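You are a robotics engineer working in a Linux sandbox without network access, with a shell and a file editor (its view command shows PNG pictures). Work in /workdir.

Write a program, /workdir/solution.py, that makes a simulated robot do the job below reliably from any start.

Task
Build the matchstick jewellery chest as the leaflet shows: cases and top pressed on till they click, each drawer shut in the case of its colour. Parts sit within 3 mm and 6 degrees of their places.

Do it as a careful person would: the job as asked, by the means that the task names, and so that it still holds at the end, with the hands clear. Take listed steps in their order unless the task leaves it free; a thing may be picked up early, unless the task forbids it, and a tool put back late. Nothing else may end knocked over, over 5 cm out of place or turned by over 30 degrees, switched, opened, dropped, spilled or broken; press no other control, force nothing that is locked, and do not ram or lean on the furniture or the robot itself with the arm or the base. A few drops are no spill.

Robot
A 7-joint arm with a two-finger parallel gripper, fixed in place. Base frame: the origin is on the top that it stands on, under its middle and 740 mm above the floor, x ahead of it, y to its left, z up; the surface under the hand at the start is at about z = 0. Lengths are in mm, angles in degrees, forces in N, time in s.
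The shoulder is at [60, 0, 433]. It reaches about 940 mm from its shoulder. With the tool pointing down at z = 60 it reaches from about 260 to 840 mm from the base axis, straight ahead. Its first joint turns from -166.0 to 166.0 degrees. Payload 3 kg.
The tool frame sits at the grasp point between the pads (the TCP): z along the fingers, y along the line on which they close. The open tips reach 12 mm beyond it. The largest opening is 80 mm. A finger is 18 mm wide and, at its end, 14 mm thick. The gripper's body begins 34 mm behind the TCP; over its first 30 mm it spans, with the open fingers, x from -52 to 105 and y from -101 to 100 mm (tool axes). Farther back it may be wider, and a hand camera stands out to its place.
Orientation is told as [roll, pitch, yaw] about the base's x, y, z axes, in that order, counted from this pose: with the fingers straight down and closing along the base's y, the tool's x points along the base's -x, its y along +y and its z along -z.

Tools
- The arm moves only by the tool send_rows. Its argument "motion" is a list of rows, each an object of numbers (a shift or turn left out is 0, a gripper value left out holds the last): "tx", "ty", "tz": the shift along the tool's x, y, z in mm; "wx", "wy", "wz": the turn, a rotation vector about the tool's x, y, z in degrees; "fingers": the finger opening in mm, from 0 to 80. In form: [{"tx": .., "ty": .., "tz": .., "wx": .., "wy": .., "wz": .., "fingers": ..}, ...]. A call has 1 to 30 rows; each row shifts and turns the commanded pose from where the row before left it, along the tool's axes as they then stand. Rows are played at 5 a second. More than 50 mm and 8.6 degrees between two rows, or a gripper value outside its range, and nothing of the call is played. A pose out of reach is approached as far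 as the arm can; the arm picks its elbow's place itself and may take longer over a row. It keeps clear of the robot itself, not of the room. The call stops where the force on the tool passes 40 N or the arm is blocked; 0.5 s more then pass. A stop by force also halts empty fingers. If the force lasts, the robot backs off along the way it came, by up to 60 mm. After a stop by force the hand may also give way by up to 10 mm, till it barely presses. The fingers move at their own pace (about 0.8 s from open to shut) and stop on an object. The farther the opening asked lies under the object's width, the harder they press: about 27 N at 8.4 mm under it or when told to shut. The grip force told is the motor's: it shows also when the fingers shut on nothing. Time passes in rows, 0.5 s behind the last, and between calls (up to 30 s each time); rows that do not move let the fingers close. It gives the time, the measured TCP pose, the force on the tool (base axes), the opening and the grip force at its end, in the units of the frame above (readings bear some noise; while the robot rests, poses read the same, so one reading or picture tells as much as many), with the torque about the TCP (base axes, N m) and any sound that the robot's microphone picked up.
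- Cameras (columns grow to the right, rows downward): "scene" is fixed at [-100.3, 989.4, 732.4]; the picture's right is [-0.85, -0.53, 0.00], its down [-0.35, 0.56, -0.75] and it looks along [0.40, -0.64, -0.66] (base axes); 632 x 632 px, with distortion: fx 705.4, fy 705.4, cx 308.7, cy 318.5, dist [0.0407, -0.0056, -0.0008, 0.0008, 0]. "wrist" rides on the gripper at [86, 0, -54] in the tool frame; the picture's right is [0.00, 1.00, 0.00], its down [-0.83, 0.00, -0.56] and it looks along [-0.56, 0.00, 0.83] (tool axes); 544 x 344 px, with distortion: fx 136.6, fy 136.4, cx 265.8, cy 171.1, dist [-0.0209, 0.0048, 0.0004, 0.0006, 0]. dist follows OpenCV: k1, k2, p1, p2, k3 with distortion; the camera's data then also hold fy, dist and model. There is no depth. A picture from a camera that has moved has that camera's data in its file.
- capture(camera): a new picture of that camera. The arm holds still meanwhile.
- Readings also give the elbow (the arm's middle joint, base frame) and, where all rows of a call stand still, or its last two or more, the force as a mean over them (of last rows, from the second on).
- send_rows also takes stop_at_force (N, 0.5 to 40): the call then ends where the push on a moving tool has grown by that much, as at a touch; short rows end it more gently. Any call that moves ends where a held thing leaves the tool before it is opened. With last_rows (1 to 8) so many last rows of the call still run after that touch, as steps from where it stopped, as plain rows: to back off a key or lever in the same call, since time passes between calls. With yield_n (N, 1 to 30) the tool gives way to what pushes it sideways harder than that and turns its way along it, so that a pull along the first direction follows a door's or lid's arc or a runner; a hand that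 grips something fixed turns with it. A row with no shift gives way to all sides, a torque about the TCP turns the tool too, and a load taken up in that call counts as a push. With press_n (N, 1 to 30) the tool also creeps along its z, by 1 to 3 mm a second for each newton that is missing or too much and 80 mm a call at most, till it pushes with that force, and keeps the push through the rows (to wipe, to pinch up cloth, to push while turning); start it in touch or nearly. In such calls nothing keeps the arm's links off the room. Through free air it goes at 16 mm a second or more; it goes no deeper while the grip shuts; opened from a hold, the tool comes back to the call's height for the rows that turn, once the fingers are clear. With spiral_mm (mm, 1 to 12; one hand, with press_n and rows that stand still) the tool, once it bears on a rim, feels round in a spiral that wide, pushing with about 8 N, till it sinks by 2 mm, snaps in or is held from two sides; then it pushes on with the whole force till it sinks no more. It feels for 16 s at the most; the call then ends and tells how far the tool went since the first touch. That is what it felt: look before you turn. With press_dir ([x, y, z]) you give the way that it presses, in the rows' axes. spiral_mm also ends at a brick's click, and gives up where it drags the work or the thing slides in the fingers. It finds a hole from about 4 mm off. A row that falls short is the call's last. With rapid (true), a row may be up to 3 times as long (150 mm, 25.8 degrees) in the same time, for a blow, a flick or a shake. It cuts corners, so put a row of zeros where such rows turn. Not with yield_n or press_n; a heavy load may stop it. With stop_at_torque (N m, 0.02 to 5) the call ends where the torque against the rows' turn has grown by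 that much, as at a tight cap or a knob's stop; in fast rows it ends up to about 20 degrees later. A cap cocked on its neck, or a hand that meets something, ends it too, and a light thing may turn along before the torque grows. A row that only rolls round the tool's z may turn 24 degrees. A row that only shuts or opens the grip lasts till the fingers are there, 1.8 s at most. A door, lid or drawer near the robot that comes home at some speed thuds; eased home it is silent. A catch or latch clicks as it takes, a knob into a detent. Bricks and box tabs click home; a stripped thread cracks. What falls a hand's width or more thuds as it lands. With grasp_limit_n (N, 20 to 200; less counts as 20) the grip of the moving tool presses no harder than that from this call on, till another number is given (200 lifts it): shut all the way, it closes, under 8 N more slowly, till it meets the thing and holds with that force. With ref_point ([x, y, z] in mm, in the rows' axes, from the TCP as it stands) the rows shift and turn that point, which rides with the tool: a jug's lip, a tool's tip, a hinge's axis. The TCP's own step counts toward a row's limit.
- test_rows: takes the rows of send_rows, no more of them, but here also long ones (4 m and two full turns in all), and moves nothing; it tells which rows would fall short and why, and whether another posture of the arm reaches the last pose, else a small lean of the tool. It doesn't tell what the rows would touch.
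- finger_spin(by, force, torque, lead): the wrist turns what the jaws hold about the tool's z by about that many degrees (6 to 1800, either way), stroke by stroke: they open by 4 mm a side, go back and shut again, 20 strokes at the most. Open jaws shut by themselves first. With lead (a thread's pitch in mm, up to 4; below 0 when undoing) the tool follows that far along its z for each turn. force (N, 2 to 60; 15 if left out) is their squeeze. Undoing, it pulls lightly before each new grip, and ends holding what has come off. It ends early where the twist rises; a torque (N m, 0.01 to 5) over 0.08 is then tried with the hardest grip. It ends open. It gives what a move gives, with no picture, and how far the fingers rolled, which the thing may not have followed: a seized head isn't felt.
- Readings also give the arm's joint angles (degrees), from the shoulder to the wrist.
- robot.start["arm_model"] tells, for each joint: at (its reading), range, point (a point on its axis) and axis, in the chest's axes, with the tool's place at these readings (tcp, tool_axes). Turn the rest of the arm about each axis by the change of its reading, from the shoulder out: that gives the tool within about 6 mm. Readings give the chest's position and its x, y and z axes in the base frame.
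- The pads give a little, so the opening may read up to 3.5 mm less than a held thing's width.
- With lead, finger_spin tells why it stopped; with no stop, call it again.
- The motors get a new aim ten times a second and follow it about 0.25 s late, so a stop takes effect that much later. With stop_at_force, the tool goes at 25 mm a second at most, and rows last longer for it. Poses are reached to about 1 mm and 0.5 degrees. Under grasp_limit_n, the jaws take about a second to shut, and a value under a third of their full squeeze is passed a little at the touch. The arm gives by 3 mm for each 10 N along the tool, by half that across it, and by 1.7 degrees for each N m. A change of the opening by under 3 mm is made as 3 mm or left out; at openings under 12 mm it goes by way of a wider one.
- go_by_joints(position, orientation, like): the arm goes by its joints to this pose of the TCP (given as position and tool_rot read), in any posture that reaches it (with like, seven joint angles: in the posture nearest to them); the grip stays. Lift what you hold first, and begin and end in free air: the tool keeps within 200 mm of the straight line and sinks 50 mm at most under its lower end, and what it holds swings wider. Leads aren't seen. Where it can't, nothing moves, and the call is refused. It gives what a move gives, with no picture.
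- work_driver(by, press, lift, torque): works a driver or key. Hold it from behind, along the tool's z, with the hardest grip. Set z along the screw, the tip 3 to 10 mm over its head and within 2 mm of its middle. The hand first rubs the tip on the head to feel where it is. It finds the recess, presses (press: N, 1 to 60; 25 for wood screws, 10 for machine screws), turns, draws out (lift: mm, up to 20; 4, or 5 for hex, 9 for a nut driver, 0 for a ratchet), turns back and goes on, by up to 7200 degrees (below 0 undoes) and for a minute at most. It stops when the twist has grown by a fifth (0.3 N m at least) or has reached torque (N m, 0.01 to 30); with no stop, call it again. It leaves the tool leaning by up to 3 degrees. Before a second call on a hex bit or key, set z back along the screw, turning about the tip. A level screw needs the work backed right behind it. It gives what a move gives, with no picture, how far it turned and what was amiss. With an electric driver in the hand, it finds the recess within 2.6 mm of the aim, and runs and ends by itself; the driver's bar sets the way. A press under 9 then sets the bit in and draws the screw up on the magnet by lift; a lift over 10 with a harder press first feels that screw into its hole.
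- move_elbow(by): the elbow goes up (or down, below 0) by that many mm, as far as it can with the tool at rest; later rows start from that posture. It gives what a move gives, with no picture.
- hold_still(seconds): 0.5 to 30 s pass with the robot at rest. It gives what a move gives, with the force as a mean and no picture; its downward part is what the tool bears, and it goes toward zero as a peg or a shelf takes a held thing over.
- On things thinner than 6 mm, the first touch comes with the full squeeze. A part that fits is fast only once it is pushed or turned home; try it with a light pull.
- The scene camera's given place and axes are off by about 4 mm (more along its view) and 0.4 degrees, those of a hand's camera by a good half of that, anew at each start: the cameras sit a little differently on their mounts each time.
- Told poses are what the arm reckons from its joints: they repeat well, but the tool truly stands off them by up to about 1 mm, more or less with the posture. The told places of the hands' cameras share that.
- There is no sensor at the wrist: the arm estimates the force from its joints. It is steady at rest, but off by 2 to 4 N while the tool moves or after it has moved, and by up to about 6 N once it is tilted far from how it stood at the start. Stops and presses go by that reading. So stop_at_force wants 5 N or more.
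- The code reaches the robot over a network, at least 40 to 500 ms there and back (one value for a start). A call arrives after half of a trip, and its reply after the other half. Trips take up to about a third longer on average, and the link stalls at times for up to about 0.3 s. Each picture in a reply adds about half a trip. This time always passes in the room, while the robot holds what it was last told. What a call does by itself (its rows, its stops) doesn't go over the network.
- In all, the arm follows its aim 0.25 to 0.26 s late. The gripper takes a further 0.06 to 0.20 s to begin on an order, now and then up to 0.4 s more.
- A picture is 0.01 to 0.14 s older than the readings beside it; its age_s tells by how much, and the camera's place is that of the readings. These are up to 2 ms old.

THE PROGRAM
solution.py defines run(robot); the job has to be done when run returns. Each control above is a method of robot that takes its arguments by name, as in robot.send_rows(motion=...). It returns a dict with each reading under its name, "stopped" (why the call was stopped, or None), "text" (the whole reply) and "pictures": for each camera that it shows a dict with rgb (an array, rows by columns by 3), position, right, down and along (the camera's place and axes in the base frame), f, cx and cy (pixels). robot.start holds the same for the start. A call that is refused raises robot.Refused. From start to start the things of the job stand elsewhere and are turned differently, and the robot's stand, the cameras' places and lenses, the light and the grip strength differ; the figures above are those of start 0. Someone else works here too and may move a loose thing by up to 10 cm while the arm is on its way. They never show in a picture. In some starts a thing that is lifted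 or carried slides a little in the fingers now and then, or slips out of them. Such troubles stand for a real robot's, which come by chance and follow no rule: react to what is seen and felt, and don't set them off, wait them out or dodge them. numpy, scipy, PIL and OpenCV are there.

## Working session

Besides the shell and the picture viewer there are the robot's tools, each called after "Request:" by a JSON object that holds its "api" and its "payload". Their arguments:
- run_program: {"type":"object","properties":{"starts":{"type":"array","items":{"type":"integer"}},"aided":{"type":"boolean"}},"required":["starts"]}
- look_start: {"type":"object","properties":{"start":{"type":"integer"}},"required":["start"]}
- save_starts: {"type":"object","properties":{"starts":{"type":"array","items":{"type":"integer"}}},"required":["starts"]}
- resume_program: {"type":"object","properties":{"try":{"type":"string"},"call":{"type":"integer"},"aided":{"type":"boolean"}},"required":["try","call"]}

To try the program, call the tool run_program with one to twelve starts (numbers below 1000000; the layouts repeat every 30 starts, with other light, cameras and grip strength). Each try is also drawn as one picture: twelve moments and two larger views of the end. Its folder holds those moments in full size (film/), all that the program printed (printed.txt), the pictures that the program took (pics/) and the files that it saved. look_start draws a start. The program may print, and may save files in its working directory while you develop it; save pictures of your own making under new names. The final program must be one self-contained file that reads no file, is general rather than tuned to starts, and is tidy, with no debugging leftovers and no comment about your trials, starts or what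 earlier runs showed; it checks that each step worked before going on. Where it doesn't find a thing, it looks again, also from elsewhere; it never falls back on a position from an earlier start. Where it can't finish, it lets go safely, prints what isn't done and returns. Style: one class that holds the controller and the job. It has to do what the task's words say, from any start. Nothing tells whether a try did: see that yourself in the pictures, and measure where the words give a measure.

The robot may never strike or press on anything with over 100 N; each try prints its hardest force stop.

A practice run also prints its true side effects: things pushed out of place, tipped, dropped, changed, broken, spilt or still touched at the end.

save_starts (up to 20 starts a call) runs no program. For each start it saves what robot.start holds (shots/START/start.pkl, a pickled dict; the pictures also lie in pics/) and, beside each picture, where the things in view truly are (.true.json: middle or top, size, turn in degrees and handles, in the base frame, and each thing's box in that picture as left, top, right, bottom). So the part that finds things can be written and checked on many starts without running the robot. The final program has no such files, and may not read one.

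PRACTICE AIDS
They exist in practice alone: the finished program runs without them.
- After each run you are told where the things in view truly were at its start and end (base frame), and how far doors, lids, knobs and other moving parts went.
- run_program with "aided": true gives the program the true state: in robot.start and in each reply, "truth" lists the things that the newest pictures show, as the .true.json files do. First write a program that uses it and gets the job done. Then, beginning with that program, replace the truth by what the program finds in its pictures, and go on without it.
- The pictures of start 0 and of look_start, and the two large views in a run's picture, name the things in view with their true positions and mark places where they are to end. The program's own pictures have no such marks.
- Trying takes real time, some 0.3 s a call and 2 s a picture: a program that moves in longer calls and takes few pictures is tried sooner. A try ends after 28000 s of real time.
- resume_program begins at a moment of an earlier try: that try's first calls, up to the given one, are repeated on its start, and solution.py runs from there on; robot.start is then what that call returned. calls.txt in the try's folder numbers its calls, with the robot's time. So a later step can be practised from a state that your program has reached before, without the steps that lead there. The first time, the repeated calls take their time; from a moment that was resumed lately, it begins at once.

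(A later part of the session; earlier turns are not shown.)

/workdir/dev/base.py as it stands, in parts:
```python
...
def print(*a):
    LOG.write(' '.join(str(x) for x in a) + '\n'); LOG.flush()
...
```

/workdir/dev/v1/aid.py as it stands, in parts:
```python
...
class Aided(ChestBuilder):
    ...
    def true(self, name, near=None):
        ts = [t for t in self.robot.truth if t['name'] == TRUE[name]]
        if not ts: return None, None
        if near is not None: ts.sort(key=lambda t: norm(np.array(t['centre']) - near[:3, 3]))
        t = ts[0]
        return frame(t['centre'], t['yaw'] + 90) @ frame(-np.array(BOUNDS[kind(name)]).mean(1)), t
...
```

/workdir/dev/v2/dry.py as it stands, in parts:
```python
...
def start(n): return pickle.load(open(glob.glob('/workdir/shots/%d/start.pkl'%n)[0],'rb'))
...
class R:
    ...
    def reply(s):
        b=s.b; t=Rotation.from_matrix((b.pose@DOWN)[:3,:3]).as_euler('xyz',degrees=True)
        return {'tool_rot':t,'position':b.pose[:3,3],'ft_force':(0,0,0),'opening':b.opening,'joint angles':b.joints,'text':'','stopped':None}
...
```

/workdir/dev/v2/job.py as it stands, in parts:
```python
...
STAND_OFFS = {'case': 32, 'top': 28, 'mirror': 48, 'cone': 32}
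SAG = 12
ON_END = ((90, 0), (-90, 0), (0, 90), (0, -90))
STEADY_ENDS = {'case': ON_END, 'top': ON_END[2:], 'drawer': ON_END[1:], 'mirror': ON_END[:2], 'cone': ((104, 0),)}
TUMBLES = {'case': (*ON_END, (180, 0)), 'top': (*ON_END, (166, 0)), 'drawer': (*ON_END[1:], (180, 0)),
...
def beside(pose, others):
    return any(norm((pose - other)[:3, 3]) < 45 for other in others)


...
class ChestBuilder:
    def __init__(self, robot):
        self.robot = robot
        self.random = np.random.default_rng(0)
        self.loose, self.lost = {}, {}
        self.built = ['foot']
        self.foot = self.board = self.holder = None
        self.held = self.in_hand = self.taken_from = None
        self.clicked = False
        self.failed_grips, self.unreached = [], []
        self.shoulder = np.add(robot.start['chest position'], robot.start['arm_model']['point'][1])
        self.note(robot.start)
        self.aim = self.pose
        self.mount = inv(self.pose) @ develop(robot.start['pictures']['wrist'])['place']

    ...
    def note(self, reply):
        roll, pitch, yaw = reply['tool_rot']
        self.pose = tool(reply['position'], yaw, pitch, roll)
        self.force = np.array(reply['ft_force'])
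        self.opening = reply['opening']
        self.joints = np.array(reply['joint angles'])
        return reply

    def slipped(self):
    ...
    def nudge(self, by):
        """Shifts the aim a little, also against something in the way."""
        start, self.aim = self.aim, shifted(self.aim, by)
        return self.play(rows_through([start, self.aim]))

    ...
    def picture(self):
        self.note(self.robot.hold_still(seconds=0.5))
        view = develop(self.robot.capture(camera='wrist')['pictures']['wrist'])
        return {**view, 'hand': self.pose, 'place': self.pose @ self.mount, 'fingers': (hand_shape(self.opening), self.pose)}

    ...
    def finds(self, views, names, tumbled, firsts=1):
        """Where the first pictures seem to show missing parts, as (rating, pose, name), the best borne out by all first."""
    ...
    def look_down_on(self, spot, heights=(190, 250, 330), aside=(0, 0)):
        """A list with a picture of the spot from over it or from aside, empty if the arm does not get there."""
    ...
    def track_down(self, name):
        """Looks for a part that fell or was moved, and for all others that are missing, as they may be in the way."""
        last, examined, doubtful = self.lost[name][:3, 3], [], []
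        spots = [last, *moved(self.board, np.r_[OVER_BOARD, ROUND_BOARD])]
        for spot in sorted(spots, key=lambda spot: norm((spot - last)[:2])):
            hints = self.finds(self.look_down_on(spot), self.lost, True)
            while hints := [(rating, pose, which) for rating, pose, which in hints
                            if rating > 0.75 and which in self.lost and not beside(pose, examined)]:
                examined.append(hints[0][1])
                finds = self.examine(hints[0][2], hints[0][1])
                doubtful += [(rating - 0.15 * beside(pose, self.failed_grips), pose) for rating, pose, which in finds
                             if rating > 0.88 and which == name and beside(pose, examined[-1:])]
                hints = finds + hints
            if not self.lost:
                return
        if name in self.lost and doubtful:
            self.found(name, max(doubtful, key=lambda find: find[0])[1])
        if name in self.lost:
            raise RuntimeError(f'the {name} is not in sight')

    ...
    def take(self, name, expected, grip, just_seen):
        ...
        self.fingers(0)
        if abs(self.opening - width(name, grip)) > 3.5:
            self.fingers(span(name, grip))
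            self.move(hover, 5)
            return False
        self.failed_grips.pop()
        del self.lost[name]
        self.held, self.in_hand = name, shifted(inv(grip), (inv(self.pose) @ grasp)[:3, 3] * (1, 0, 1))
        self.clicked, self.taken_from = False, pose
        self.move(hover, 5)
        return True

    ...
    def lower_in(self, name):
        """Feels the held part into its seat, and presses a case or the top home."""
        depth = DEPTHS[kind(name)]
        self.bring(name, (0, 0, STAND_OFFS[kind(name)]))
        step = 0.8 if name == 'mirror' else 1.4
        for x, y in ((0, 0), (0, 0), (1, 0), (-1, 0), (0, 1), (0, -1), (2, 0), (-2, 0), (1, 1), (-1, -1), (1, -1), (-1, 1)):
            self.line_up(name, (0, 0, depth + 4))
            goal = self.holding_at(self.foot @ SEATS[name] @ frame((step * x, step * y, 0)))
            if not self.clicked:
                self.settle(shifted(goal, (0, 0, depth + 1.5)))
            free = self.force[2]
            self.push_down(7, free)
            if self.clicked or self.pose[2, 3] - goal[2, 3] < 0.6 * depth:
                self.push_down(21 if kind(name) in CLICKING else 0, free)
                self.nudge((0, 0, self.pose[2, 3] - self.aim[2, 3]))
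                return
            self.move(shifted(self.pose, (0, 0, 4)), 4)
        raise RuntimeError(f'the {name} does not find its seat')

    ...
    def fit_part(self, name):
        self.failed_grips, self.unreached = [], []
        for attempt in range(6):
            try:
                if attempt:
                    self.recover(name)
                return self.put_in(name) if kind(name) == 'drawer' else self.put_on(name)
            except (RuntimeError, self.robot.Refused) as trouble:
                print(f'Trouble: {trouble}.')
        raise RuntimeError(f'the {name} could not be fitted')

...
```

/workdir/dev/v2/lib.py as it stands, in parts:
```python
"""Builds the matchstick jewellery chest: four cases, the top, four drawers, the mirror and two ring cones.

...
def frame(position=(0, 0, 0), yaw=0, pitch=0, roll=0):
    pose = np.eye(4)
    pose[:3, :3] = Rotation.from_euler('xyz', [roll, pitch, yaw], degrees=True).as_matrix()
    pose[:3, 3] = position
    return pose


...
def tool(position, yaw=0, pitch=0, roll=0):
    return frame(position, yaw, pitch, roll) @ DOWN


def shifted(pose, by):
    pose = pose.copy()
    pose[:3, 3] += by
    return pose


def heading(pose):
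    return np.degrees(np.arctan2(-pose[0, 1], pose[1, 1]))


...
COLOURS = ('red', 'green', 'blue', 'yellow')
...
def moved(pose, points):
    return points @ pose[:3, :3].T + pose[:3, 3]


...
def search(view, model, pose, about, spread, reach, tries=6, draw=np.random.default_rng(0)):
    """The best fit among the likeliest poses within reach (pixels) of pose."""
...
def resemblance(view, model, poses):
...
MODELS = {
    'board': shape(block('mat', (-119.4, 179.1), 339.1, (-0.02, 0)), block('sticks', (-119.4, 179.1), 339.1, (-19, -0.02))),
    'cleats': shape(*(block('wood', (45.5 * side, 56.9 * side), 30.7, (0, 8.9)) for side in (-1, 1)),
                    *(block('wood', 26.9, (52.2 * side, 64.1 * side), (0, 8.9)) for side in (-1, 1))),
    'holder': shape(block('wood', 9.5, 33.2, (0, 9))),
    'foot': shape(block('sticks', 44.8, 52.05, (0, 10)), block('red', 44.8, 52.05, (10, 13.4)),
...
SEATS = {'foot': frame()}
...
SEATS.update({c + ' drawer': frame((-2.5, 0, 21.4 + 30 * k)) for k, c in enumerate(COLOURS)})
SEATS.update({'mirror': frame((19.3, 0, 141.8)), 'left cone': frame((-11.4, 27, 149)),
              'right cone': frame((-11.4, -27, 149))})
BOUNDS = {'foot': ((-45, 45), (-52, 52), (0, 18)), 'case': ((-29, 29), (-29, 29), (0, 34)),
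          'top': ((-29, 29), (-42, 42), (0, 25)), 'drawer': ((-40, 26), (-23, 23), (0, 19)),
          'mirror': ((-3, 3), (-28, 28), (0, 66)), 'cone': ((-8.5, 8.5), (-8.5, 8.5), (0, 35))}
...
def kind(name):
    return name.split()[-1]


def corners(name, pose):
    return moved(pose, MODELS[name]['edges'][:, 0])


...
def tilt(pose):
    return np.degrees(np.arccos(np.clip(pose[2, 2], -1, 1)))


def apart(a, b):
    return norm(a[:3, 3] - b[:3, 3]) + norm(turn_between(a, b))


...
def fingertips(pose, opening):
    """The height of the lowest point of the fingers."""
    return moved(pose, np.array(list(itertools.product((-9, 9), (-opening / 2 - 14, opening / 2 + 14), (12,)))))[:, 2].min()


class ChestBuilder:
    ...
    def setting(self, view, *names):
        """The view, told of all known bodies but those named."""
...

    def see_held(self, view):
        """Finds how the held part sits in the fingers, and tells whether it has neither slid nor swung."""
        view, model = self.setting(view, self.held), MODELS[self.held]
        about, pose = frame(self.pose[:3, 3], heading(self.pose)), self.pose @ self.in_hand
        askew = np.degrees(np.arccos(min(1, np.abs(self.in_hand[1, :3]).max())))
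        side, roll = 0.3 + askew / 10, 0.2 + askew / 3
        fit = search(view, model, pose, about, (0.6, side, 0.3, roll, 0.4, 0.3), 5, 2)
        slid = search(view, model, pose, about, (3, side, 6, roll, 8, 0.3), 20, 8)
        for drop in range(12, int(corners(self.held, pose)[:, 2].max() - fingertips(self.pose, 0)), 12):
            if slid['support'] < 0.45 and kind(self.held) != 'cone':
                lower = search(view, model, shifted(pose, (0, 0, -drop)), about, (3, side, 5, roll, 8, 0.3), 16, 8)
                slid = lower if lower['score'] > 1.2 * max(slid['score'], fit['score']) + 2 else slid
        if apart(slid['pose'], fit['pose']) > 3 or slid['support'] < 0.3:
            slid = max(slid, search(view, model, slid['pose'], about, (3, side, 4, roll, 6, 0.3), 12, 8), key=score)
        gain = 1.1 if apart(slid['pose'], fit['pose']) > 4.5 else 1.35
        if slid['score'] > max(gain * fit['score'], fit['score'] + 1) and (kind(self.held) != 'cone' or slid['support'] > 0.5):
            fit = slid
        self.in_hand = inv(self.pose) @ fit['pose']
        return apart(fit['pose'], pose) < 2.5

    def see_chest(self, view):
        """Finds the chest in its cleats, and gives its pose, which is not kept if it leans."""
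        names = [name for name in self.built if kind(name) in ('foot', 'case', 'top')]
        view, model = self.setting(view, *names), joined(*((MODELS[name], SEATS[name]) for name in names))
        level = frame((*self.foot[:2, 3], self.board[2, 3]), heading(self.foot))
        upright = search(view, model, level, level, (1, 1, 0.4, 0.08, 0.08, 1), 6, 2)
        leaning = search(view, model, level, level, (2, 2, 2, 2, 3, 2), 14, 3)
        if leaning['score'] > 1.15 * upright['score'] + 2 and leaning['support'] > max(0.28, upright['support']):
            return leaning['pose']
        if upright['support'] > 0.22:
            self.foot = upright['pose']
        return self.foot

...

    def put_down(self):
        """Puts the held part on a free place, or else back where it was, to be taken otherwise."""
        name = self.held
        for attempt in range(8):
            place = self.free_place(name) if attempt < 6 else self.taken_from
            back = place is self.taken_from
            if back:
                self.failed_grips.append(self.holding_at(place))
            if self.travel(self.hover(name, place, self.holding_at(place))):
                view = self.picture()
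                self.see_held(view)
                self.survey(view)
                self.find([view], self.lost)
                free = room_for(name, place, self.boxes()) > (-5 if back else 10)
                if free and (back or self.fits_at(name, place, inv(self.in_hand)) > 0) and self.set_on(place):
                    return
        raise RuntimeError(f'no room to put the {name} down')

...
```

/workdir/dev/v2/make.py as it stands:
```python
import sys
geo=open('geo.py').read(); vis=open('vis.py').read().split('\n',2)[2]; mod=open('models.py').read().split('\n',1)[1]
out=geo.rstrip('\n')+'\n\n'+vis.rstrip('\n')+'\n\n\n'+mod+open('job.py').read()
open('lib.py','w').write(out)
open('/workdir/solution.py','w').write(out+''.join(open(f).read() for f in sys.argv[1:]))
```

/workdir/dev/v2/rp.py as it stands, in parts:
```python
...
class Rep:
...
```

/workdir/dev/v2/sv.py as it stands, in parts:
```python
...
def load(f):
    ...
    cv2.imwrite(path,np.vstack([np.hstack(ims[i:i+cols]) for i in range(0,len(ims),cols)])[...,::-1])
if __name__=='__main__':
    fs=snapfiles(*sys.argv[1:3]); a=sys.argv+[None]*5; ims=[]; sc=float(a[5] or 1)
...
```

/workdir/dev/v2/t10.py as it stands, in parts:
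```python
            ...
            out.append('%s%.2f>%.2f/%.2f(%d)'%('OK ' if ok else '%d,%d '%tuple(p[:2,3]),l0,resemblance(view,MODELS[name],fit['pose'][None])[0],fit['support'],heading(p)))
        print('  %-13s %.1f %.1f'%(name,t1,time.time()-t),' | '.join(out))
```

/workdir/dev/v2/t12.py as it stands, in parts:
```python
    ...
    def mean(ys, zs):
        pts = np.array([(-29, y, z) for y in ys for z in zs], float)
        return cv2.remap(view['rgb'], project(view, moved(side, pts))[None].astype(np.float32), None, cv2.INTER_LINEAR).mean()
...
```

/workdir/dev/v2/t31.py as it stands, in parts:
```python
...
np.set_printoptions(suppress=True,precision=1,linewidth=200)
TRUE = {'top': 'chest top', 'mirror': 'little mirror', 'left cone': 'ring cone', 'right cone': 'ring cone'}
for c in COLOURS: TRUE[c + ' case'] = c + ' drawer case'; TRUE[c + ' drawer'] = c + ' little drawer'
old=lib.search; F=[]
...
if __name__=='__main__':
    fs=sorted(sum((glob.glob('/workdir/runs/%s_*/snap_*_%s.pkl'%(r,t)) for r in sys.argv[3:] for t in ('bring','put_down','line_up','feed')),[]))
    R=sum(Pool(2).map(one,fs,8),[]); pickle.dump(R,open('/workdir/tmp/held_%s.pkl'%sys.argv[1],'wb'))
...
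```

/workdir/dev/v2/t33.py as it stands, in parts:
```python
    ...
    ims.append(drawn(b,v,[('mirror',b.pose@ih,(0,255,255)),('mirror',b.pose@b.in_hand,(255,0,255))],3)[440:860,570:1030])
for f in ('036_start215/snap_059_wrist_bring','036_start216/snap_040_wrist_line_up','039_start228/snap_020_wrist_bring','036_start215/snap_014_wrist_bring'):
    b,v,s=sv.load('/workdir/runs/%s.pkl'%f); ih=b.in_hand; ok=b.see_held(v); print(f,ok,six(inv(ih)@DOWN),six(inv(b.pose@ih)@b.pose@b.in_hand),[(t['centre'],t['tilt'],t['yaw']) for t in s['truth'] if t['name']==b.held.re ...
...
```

View /workdir/tmp/a.png

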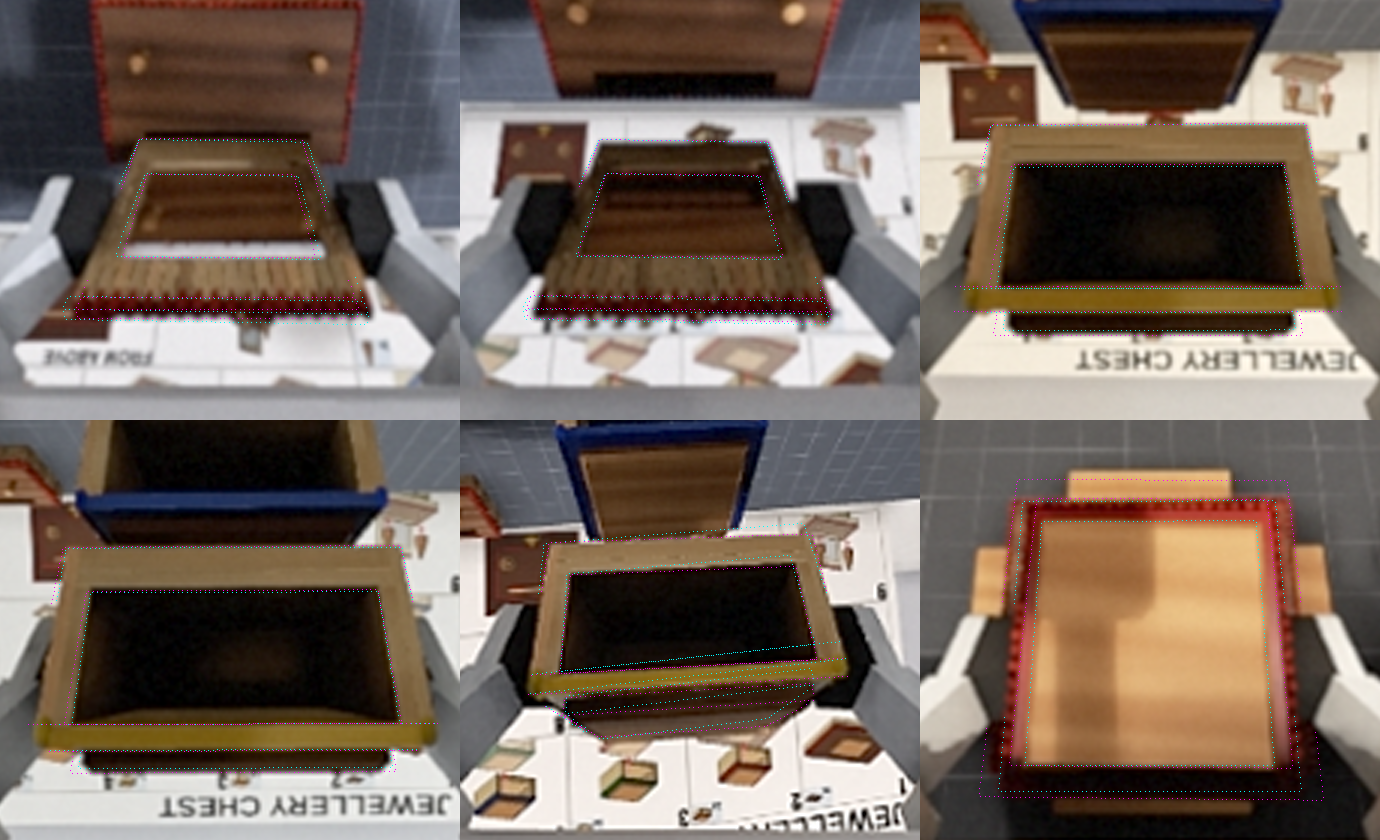

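```bash
cd /workdir/runs; grep -H "SLID" 02[6-9]_*/log.txt 03*/log.txt | grep -v "036_start21[56]" | sed 's#/log.txt:##; s/_start/_/' | cut -c1-150 | head -70
```

```text
028_1  SLID 65 [ 1.8  1.7 -0.7  1.7] -0.3/0.08 0.4/0.21 1.1/0.30 err [-0.4 -1.5 -0.9] a0 t2/1
028_1  SLID 72 [ 3.3 -0.5  3.1 -9.3] 0.0/0.16 0.5/0.23 1.5/0.40 BAD [-2.7  2.6  1.9] a0 t9/0
028_1  SLID 73 [-0.2 -0.4 -0.2 -4.4] 1.2/0.37 2.4/0.53 2.3/0.53 BAD [-2.4  2.5  1.9] a0 t4/9
028_1  SLID 77 [1.5 1.4 0.1 1.9] 0.1/0.16 1.1/0.30 1.5/0.38 err [-0.8 -0.8 -0.2] a0 t2/2
028_10  SLID 38 [ 0.2 -1.  -0.2  1.3] 16.2/0.43 18.0/0.46 err [-0.3  0.9 -0.3] a-0 t1/0
028_10  SLID 43 [-0.2 -0.3 -0.4  1.1] 25.0/0.70 27.5/0.60 err [ 0.7  0.9 -0.7] a0 t1/0
028_11  SLID 15 [-0.1  0.  -1.1  1.4] 24.5/0.41 29.6/0.46 err [-0.4  0.7 -2.2] a0 t1/0
028_2  SLID 20 [ -5.2  -1.2  10.7 -14.6] 2.1/0.17 5.1/0.21 6.1/0.21 BAD [-3.6 -1.2 10.4] a1 t14/11
028_2  SLID 21 [ 0.4 -0.1 -9.   0.8] 18.0/0.34 41.9/0.63 42.0/0.64 err [-0.8 -2.   1. ] a0 t1/1
028_2  SLID 25 [ 0.1  1.2 -5.8  3. ] 9.8/0.25 25.0/0.43 24.5/0.42 err [-0.3 -1.8  1. ] a0 t3/1
028_2  SLID 43 [ 0.1 -1.1 -2.5 -1.1] 29.2/0.49 35.5/0.57 35.7/0.57 err [-0.8 -1.3 -0.1] a-0 t1/1
028_2  SLID 45 [-1.4  1.5  0.2 -0.4] 35.8/0.68 39.8/0.66 err [-1.4 -1.8  0.3] a0 t0/0
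028_2  SLID 67 [ 1.6  0.9  2.  -0.3] 0.2/0.19 1.7/0.46 err [-0.5 -1.4  1.5] a0 t1/0
028_9  SLID 19 [-0.   0.1 -0.8  1. ] 43.1/0.59 48.0/0.64 err [ 0.6 -1.2 -0.6] a0 t1/0
028_9  SLID 31 [ 0.4 -1.  -3.1 -0.8] 20.5/0.38 31.3/0.51 31.4/0.51 err [ 0.4 -0.7 -0.2] a0 t1/1
028_9  SLID 47 [ 0.1 -1.   0.2 -0.7] 36.5/0.63 41.1/0.61 err [ 0.5 -1.2 -0. ] a-0 t1/0
028_9  SLID 55 [-0.2 -1.2 -4.8 -1.9] 16.7/0.33 29.5/0.49 29.9/0.49 err [ 0.3 -1.  -0.3] a-0 t2/2
028_9  SLID 63 [ 0.2 -0.8  0.2  2.4] 16.9/0.40 21.8/0.47 21.7/0.47 err [ 0.2 -0.8 -0.1] a1 t2/0
028_9  SLID 64 [ 0.7 -0.3  0.4 -2.1] 18.5/0.43 20.5/0.46 20.3/0.45 err [ 1.7 -1.1  0.1] a1 t2/2
028_9  SLID 69 [-0.7  0.5 -1.3  3.8] 1.1/0.35 2.5/0.53 2.5/0.53 err [-0.3 -2.1 -1.3] a0 t4/4
031_1  SLID 60 [ 0.5  0.1 -0.6  2.4] 15.4/0.39 18.7/0.44 err [-0.3  0.5 -0.5] a0 t2/0
031_1  SLID 67 [ 1.  -0.2 -0.  -2.1] 15.2/0.38 16.1/0.41 16.8/0.41 err [ 0.9  0.  -1.2] a-0 t2/3
031_15  SLID 38 [  0.2   0.2 -13.8   0.2] -0.0/0.15 20.8/0.53 20.7/0.54 err [-1.2  0.4 -0.4] a-0 t0/0
031_15  SLID 62 [ -0.7  -0.  -16.2  -0.3] 4.4/0.22 22.7/0.62 27.7/0.66 err [ 0.1 -0.   0.9] a-0 t0/0
031_2  SLID 23 [ 1.  -0.7  1.   0.7] 33.8/0.58 35.4/0.59 err [ 0.8 -1.1 -1.1] a-1 t2/3
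031_2  SLID 31 [ 0.8  0.1 -5.5 -1.4] 5.4/0.21 25.5/0.46 25.4/0.46 err [ 0.6 -0.1 -1.5] a-0 t2/1
031_7  SLID 28 [-0.4  0.2  0.9  1.8] 16.0/0.32 17.2/0.33 17.9/0.34 err [-0.1  0.2  0.6] a0 t2/0
031_7  SLID 29 [ 1.3  0.1 -1.  -0.9] 14.1/0.30 15.6/0.32 err [-0.2  1.7 -0.3] a-0 t1/1
034_209  SLID 14 [-2.2  0.  -0.4  0.1] 33.5/0.49 37.0/0.53 err [ 0.7  0.3 -0.8] a-0 t0/1
035_203  SLID 19 [0.5 0.1 5.6 1.3] 0.6/0.16 12.0/0.31 12.8/0.32 BAD [ 0.9 -0.1  4.9] a90 t1/0
035_203  SLID 54 [-2.8 -0.  -7.9 10. ] 9.6/0.26 31.9/0.52 31.7/0.52 err [-0.1 -0.  -0.5] a0 t10/9
035_210  SLID 19 [ 3.3 -0.  -5.  -7.1] -4.2/0.09 0.4/0.16 0.6/0.16 BAD [-16.4   3.4  11. ] a90 t97/39
035_210  SLID 20 [ 3.7  0.  -0.6  0.8] -5.2/0.07 6.5/0.25 6.8/0.25 BAD [-19.4   3.3   4.6] a93 t89/39
035_210  SLID 33 [ 4.6  0.3 11.4 -8.7] 0.2/0.15 16.4/0.36 17.1/0.36 BAD [ 5.2  0.7 10.9] a90 t9/0
035_210  SLID 34 [-1.6  0.   2.1 -4.4] 3.2/0.19 6.3/0.23 8.3/0.25 BAD [ 4.1  0.1 10. ] a90 t4/5
035_212  SLID 23 [ -0.7   0.  -16.1   0.8] -5.5/0.09 25.6/0.48 26.6/0.50 err [ 0.3  0.2 -0.7] a-1 t1/0
035_212  SLID 43 [ 0.2 -0.1  2.3  1.6] 0.6/0.17 2.4/0.24 2.3/0.24 BAD [-0.7 -7.8  9.7] a177 t92/118
035_212  SLID 44 [-0.8  0.3 -2.1 -2.3] -1.9/0.08 4.4/0.32 4.6/0.33 BAD [ 9.4 -1.1  7.7] a-1 t88/116
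036_217  SLID 18 [  1.4   0.2   4.1 -16.9] -0.2/0.15 32.3/0.49 34.4/0.51 BAD [-106.4  137.6   67.1] a131 t107/180
037_224  SLID 36 [-0.2  0.1 -2.6  1.8] 9.5/0.31 15.2/0.41 15.1/0.41 err [-0.8 -0.2 -0.5] a-0 t2/0
037_225  SLID 24 [ 0.1  0.3 -2.5  0.7] 19.6/0.35 28.3/0.45 err [-0.3  0.   1. ] a-0 t1/0
038_219  SLID 70 [ 1.2  0.3 -4.5  5.4] 2.5/0.19 6.3/0.25 6.8/0.26 BAD [ 1.2  0.2 22.2] a0 t5/0
038_219  SLID 71 [ 2.2 -0.  -0.1  5.9] -2.8/0.10 2.9/0.20 3.0/0.20 BAD [-0.8 -0.  21.1] a0 t6/6
038_219  SLID 72 [  1.4   0.  -10.4   7.8] -2.3/0.11 5.6/0.26 5.8/0.26 BAD [-2.7  0.  10.8] a0 t8/13
038_219  SLID 73 [ -1.9  -0.2 -13.6 -19.1] 1.5/0.18 21.8/0.59 24.0/0.60 err [ 1.2 -0.2  0.2] a1 t19/21
038_220  SLID 53 [-0.   0.1 -3.5 -1.7] 19.1/0.37 30.2/0.51 30.4/0.51 err [-0.4 -0.1  0.4] a-0 t2/1
038_220  SLID 55 [-0.4  0.3 -0.6 -3.8] 23.5/0.50 39.0/0.62 39.1/0.63 err [-0.  -0.3 -0.7] a0 t4/5
038_224  SLID 24 [ 2.   0.2 -2.6 -0.8] 9.7/0.25 15.1/0.31 14.9/0.31 err [-0.3  0.6 -0.5] a-0 t1/1
039_223  SLID 56 [ -3.3   0.2 -10.5 -19.9] 17.5/0.37 33.4/0.62 33.7/0.62 err [-0.  -0.3 -0.6] a-0 t20/20
039_228  SLID 20 [ 0.3 -0.2  1.2  0.8] 32.5/0.56 34.8/0.58 err [ 0.6  0.3 -0.6] a-1 t3/3
039_229  SLID 58 [ 1.2 -0.1 -1.4 -3.1] 25.3/0.45 33.9/0.58 33.9/0.58 err [ 1.4  0.3 -0.6] a0 t93/95
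039_229  SLID 60 [ 0.  -0.1 -0.3 -4.3] 11.1/0.41 19.1/0.53 19.7/0.54 BAD [ 1.3 -0.  -0.9] a-0 t4/0
039_229  SLID 63 [-0.5 -0.1 -0.7 -3.5] 10.5/0.40 17.8/0.50 19.4/0.54 BAD [ 0.5  0.2 -1.3] a-0 t4/0
```

```bash
cd /workdir/dev/v2; cp lib.py lib_old.py; python - <<'E'
s=open('job.py').read()
a=s.index("    def see_held(self, view):"); b=s.index("    def see_chest(self, view):")
s=s[:a]+'''    def see_held(self, view):
        """Finds how the held part sits in the fingers, and tells whether it has neither sunk nor swung."""
        view, model = self.setting(view, self.held), MODELS[self.held]
        about, pose = frame(self.pose[:3, 3], heading(self.pose)), self.pose @ self.in_hand
        askew = np.degrees(np.arccos(min(1, np.abs(self.in_hand[1, :3]).max())))

        def fitted(start, ahead, down, swing, reach, tries=8):
            spread = (ahead, 0.3 + askew / 10, down, 0.2 + askew / 3, swing, 0.3)
            fit = search(view, model, start, about, spread, reach, tries)
            return {**fit, 'score': fit['score'] * resemblance(view, model, fit['pose'][None])[0]}

        def better(fit, other, gain):
            convincing = kind(self.held) != 'cone' or other['support'] > 0.5
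            return other if convincing and other['score'] > max(gain * fit['score'], fit['score'] + 0.5) else fit

        steady = fitted(pose, 0.6, 0.3, 0.4, 5, 2)
        sunk, swung = fitted(pose, 0.6, 6, 0.7, 16, 5), fitted(pose, 3, 6, 8, 20)
        for drop in range(12, int(corners(self.held, pose)[:, 2].max() - fingertips(self.pose, 0)), 12):
            if max(sunk['support'], swung['support']) < 0.45 and kind(self.held) != 'cone':
                lower = shifted(pose, (0, 0, -drop))
                sunk = better(sunk, fitted(lower, 0.6, 5, 0.7, 14, 5), 1.25)
                swung = better(swung, fitted(lower, 3, 5, 8, 16), 1.25)
        fit = better(steady, sunk, 1.1 if sunk['pose'][2, 3] < pose[2, 3] - 3 else 1.3)
        if apart(swung['pose'], steady['pose']) > 3 or swung['support'] < 0.3:
            swung = max(swung, fitted(swung['pose'], 3, 4, 6, 12), key=score)
        fit = better(fit, swung, 1.35)
        self.in_hand = inv(self.pose) @ fit['pose']
        return apart(fit['pose'], pose) < 2.5

'''+s[b:]
open('job.py','w').write(s)
E
python make.py
cat > t34.py <<'E'
"""old against new see_held, with recorded priors and with priors lifted by some mm: t34.py STEP"""
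import sys,time,lib,lib_old,zlib
from sv import *
import rp
from multiprocessing import Pool
np.set_printoptions(suppress=True,precision=1,linewidth=200)
TRUE = {'top': 'chest top', 'mirror': 'little mirror', 'left cone': 'ring cone', 'right cone': 'ring cone'}
for c in COLOURS: TRUE[c + ' case'] = c + ' drawer case'; TRUE[c + ' drawer'] = c + ' little drawer'
RULES=(lib_old.ChestBuilder.see_held,lib.ChestBuilder.see_held)
def trial(b,v,tag,err0=None):
    ih=b.in_hand; out=[]; h=zlib.crc32(tag.encode()); pose=b.pose@ih
    far=lambda p,q: norm(corners(b.held,p)-corners(b.held,q),axis=1).max()
    if err0 and err0(pose)>2.3: modes=[('real',0)]; err=err0
    else:
        w=b.setting(v,b.held); ref=search(w,MODELS[b.held],pose,frame(b.pose[:3,3],heading(b.pose)),(.6,.3,.3,.2,.4,.3),5,2)['pose']
        err=lambda p: far(p,ref); modes=[('steady',0),('sunk',(3,5,8,12,17,24)[h%(3 if kind(b.held)=='cone' else 6)])]
    for mode,d in modes:
        e=[]
        for rule in RULES:
            b.in_hand=inv(b.pose)@shifted(pose,(0,0,d)); t=time.process_time(); rule(b,v); e+=[err(b.pose@b.in_hand),time.process_time()-t]
        out.append((tag,kind(b.held),mode,d,*e))
    return out
def one(f):
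    if isinstance(f,int):
        r=rp.Rep(40,f); b=r.b; b.built=list(SEATS)[:-3]; out=[]; ih=None
        for k in r.ks[55:90]:
            v=r.view(k,55.5); t=inv(b.foot@SEATS['mirror'])@b.pose
            if ih is None and apart(t,tool((0,0,90),0,15))<9: ih=inv(b.pose)@b.foot@SEATS['mirror']@frame((0,0,48)); k0=k
            if ih is None or k>k0+(14 if f==1026 else 8): continue
            for rep in range(2): b.held='mirror'; b.in_hand=ih; out+=trial(b,v,'%d/%d/%d'%(f,k,rep))
        return out
    s=pickle.load(open(f,'rb'))
    if not s['held']: return []
    ts=[x for x in s['truth'] if x['name']==TRUE[s['held']]]; mid=np.array(BOUNDS[kind(s['held'])]).mean(1)
    if not ts: return []
    p=s['pose']@s['in_hand']; x=min(ts,key=lambda x:norm(moved(p,mid)-x['centre']))
    err=lambda p: norm(moved(p,mid)-x['centre'])+abs(tilt(p)-x['tilt'])*.5
    if err(p)>60 or err(p)<=2.3 and kind(s['held'])!='mirror' and zlib.crc32(f.encode())%int(sys.argv[1]) and '215/snap_059' not in f and '216/snap_040' not in f: return []
    if '036' in f and 'line_up' in f and err(p)>2.3: return []
    b,v,s=load(f); return trial(b,v,f[14:-4].replace('_start','_').replace('snap_','').replace('wrist_',''),err)
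if __name__=='__main__':
    fs=sorted(sum((glob.glob('/workdir/runs/%s_*/snap_*_%s.pkl'%(r,t)) for r in ('034','036','037','038','039') for t in ('bring','put_down','line_up')),[]))
    R=sum(Pool(2).map(one,list(range(1020,1030))+fs,1),[]); pickle.dump(R,open('/workdir/tmp/t34.pkl','wb'))
    for k in ('case','top','drawer','mirror','cone'):
        for m in ('steady','sunk','real'):
            a=np.array([r[4:] for r in R if r[1]==k and r[2]==m]).reshape(-1,4)
            if len(a): print(k,m,len(a),'old >2.5/>5: %d %d  new: %d %d  mean %.1f %.1f  time %.1f %.1f'%((a[:,0]>2.5).sum(),(a[:,0]>5).sum(),(a[:,2]>2.5).sum(),(a[:,2]>5).sum(),*a.mean(0)[[0,2,1,3]]))
    for r in R:
        if r[6]>(2.5 if r[2]=='steady' else 4) and r[1]!='cone': print(*r[:4],'%.1f %.1f'%(r[4],r[6]))
E
export OMP_NUM_THREADS=1; time timeout 570 python t34.py 9
```

```text
case steady 27 old >2.5/>5: 1 1  new: 0 0  mean 0.3 0.0  time 0.4 0.6
case sunk 27 old >2.5/>5: 4 2  new: 3 1  mean 2.4 1.7  time 0.8 1.0
case real 22 old >2.5/>5: 9 1  new: 9 0  mean 2.5 2.3  time 0.5 0.7
top steady 6 old >2.5/>5: 0 0  new: 0 0  mean 0.0 0.0  time 0.7 1.1
top sunk 6 old >2.5/>5: 0 0  new: 0 0  mean 0.9 0.3  time 1.3 1.8
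top real 4 old >2.5/>5: 1 0  new: 0 0  mean 1.7 1.2  time 0.7 1.2
drawer steady 50 old >2.5/>5: 0 0  new: 0 0  mean 0.0 0.0  time 0.5 0.8
drawer sunk 50 old >2.5/>5: 6 0  new: 3 0  mean 0.7 0.5  time 0.8 1.1
drawer real 17 old >2.5/>5: 3 0  new: 4 0  mean 2.1 2.2  time 0.5 0.7
mirror steady 103 old >2.5/>5: 3 2  new: 0 0  mean 0.2 0.1  time 0.3 0.5
mirror sunk 103 old >2.5/>5: 18 13  new: 12 12  mean 2.8 2.3  time 0.6 0.8
mirror real 6 old >2.5/>5: 3 0  new: 3 0  mean 2.9 2.6  time 0.8 1.1
cone steady 11 old >2.5/>5: 0 0  new: 0 0  mean 0.0 0.0  time 0.2 0.3
cone sunk 11 old >2.5/>5: 8 1  new: 4 1  mean 3.1 1.8  time 0.2 0.3
cone real 6 old >2.5/>5: 4 0  new: 4 0  mean 2.5 2.5  time 0.2 0.3
1023/509/0 mirror sunk 24 14.8 15.0
1023/509/1 mirror sunk 12 14.8 15.0
1025/548/0 mirror sunk 24 0.5 14.4
1025/548/1 mirror sunk 24 0.7 23.0
1027/490/1 mirror sunk 24 14.1 14.1
034_201/063_bring mirror sunk 24 15.1 15.3
034_204/046_put_down drawer sunk 17 0.3 4.9
036_216/040_line_up case sunk 24 30.6 30.6
037_225/067_line_up mirror sunk 24 14.4 24.0
038_218/067_bring mirror sunk 17 14.2 14.5
038_220/055_bring drawer real 0 1.2 4.3
038_222/062_line_up mirror sunk 24 29.2 14.5
038_225/073_line_up mirror sunk 17 17.0 14.6
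038_226/061_line_up mirror sunk 17 17.0 14.7
039_233/061_bring mirror sunk 12 9.0 14.9
real	6m6.180s
user	11m54.877s
sys	0m4.829s
```

```bash
cd /workdir/dev/v2; python - <<'E'
s=open('job.py').read()
a=s.index("        def fitted(start, ahead"); b=s.index("        self.in_hand = inv(self.pose) @ fit['pose']\n        return apart(fit['pose'], pose) < 2.5")
s=s[:a]+'''        def fitted(start, ahead, down, swing, reach, tries):
            spread = (ahead, 0.3 + askew / 10, down, 0.2 + askew / 3, swing, 0.3)
            fit = search(view, model, start, about, spread, reach, tries)
            return {**fit, 'score': fit['score'] * resemblance(view, model, fit['pose'][None])[0]}

        lowest = 1 if kind(self.held) == 'cone' else corners(self.held, pose)[:, 2].max() - fingertips(self.pose, 0)
        starts = [shifted(pose, (0, 0, -drop)) for drop in np.arange(0, max(1, lowest), 10)]
        steady = fitted(pose, 0.6, 0.3, 0.4, 5, 2)
        sunk = max((fitted(start, 0.6, 5, 0.7, 14, 5) for start in starts), key=score)
        starts = [sunk['pose'], *starts[:1 if sunk['support'] > 0.45 else None]]
        swung = max((fitted(start, 3, 6, 8, 20, 6) for start in starts), key=score)
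        if apart(swung['pose'], steady['pose']) > 3:
            swung = max(swung, fitted(swung['pose'], 3, 4, 6, 12, 6), key=score)
        doubts = ((sunk, 1.12 if 3 < (pose - sunk['pose'])[2, 3] < 12 else 1.25), (swung, 1.38))
        others = [{**fit, 'score': min(fit['score'] / doubt, fit['score'] - 0.5)} for fit, doubt in doubts
                  if kind(self.held) != 'cone' or fit['support'] > 0.5]
        fit = max([steady, *others], key=score)
'''+s[b:]
open('job.py','w').write(s)
E
python make.py; sed -i 's/for rule in RULES:/for rule in (lambda b,v:0,RULES[1]):/' t34.py; export OMP_NUM_THREADS=1; time timeout 570 python t34.py 9
```

```text
case steady 27 old >2.5/>5: 0 0  new: 0 0  mean 0.4 0.0  time 0.0 1.1
case sunk 27 old >2.5/>5: 27 17  new: 2 0  mean 8.8 0.6  time 0.0 1.4
case real 22 old >2.5/>5: 20 2  new: 9 0  mean 3.3 2.2  time 0.0 1.1
top steady 6 old >2.5/>5: 0 0  new: 0 0  mean 0.5 0.0  time 0.0 1.7
top sunk 6 old >2.5/>5: 6 4  new: 0 0  mean 7.6 0.4  time 0.0 2.0
top real 4 old >2.5/>5: 3 0  new: 0 0  mean 3.0 1.3  time 0.0 1.3
drawer steady 50 old >2.5/>5: 0 0  new: 0 0  mean 0.2 0.0  time 0.0 1.1
drawer sunk 50 old >2.5/>5: 50 30  new: 2 0  mean 10.3 0.3  time 0.0 1.6
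drawer real 17 old >2.5/>5: 13 1  new: 4 0  mean 4.1 2.2  time 0.0 1.2
mirror steady 103 old >2.5/>5: 0 0  new: 0 0  mean 0.6 0.1  time 0.0 1.0
mirror sunk 103 old >2.5/>5: 103 80  new: 4 2  mean 11.6 0.7  time 0.0 1.4
mirror real 6 old >2.5/>5: 5 4  new: 2 0  mean 17.7 2.2  time 0.0 0.9
cone steady 11 old >2.5/>5: 0 0  new: 0 0  mean 0.1 0.0  time 0.0 0.3
cone sunk 11 old >2.5/>5: 11 2  new: 5 1  mean 4.3 2.4  time 0.0 0.4
cone real 6 old >2.5/>5: 4 0  new: 4 0  mean 2.6 2.5  time 0.0 0.4
1026/501/1 mirror sunk 3 3.2 4.6
1026/507/0 mirror sunk 17 17.1 7.6
1026/507/1 mirror sunk 3 3.2 7.5
036_216/040_line_up case sunk 24 24.0 4.0
real	5m43.052s
user	11m11.166s
sys	0m3.939s
```

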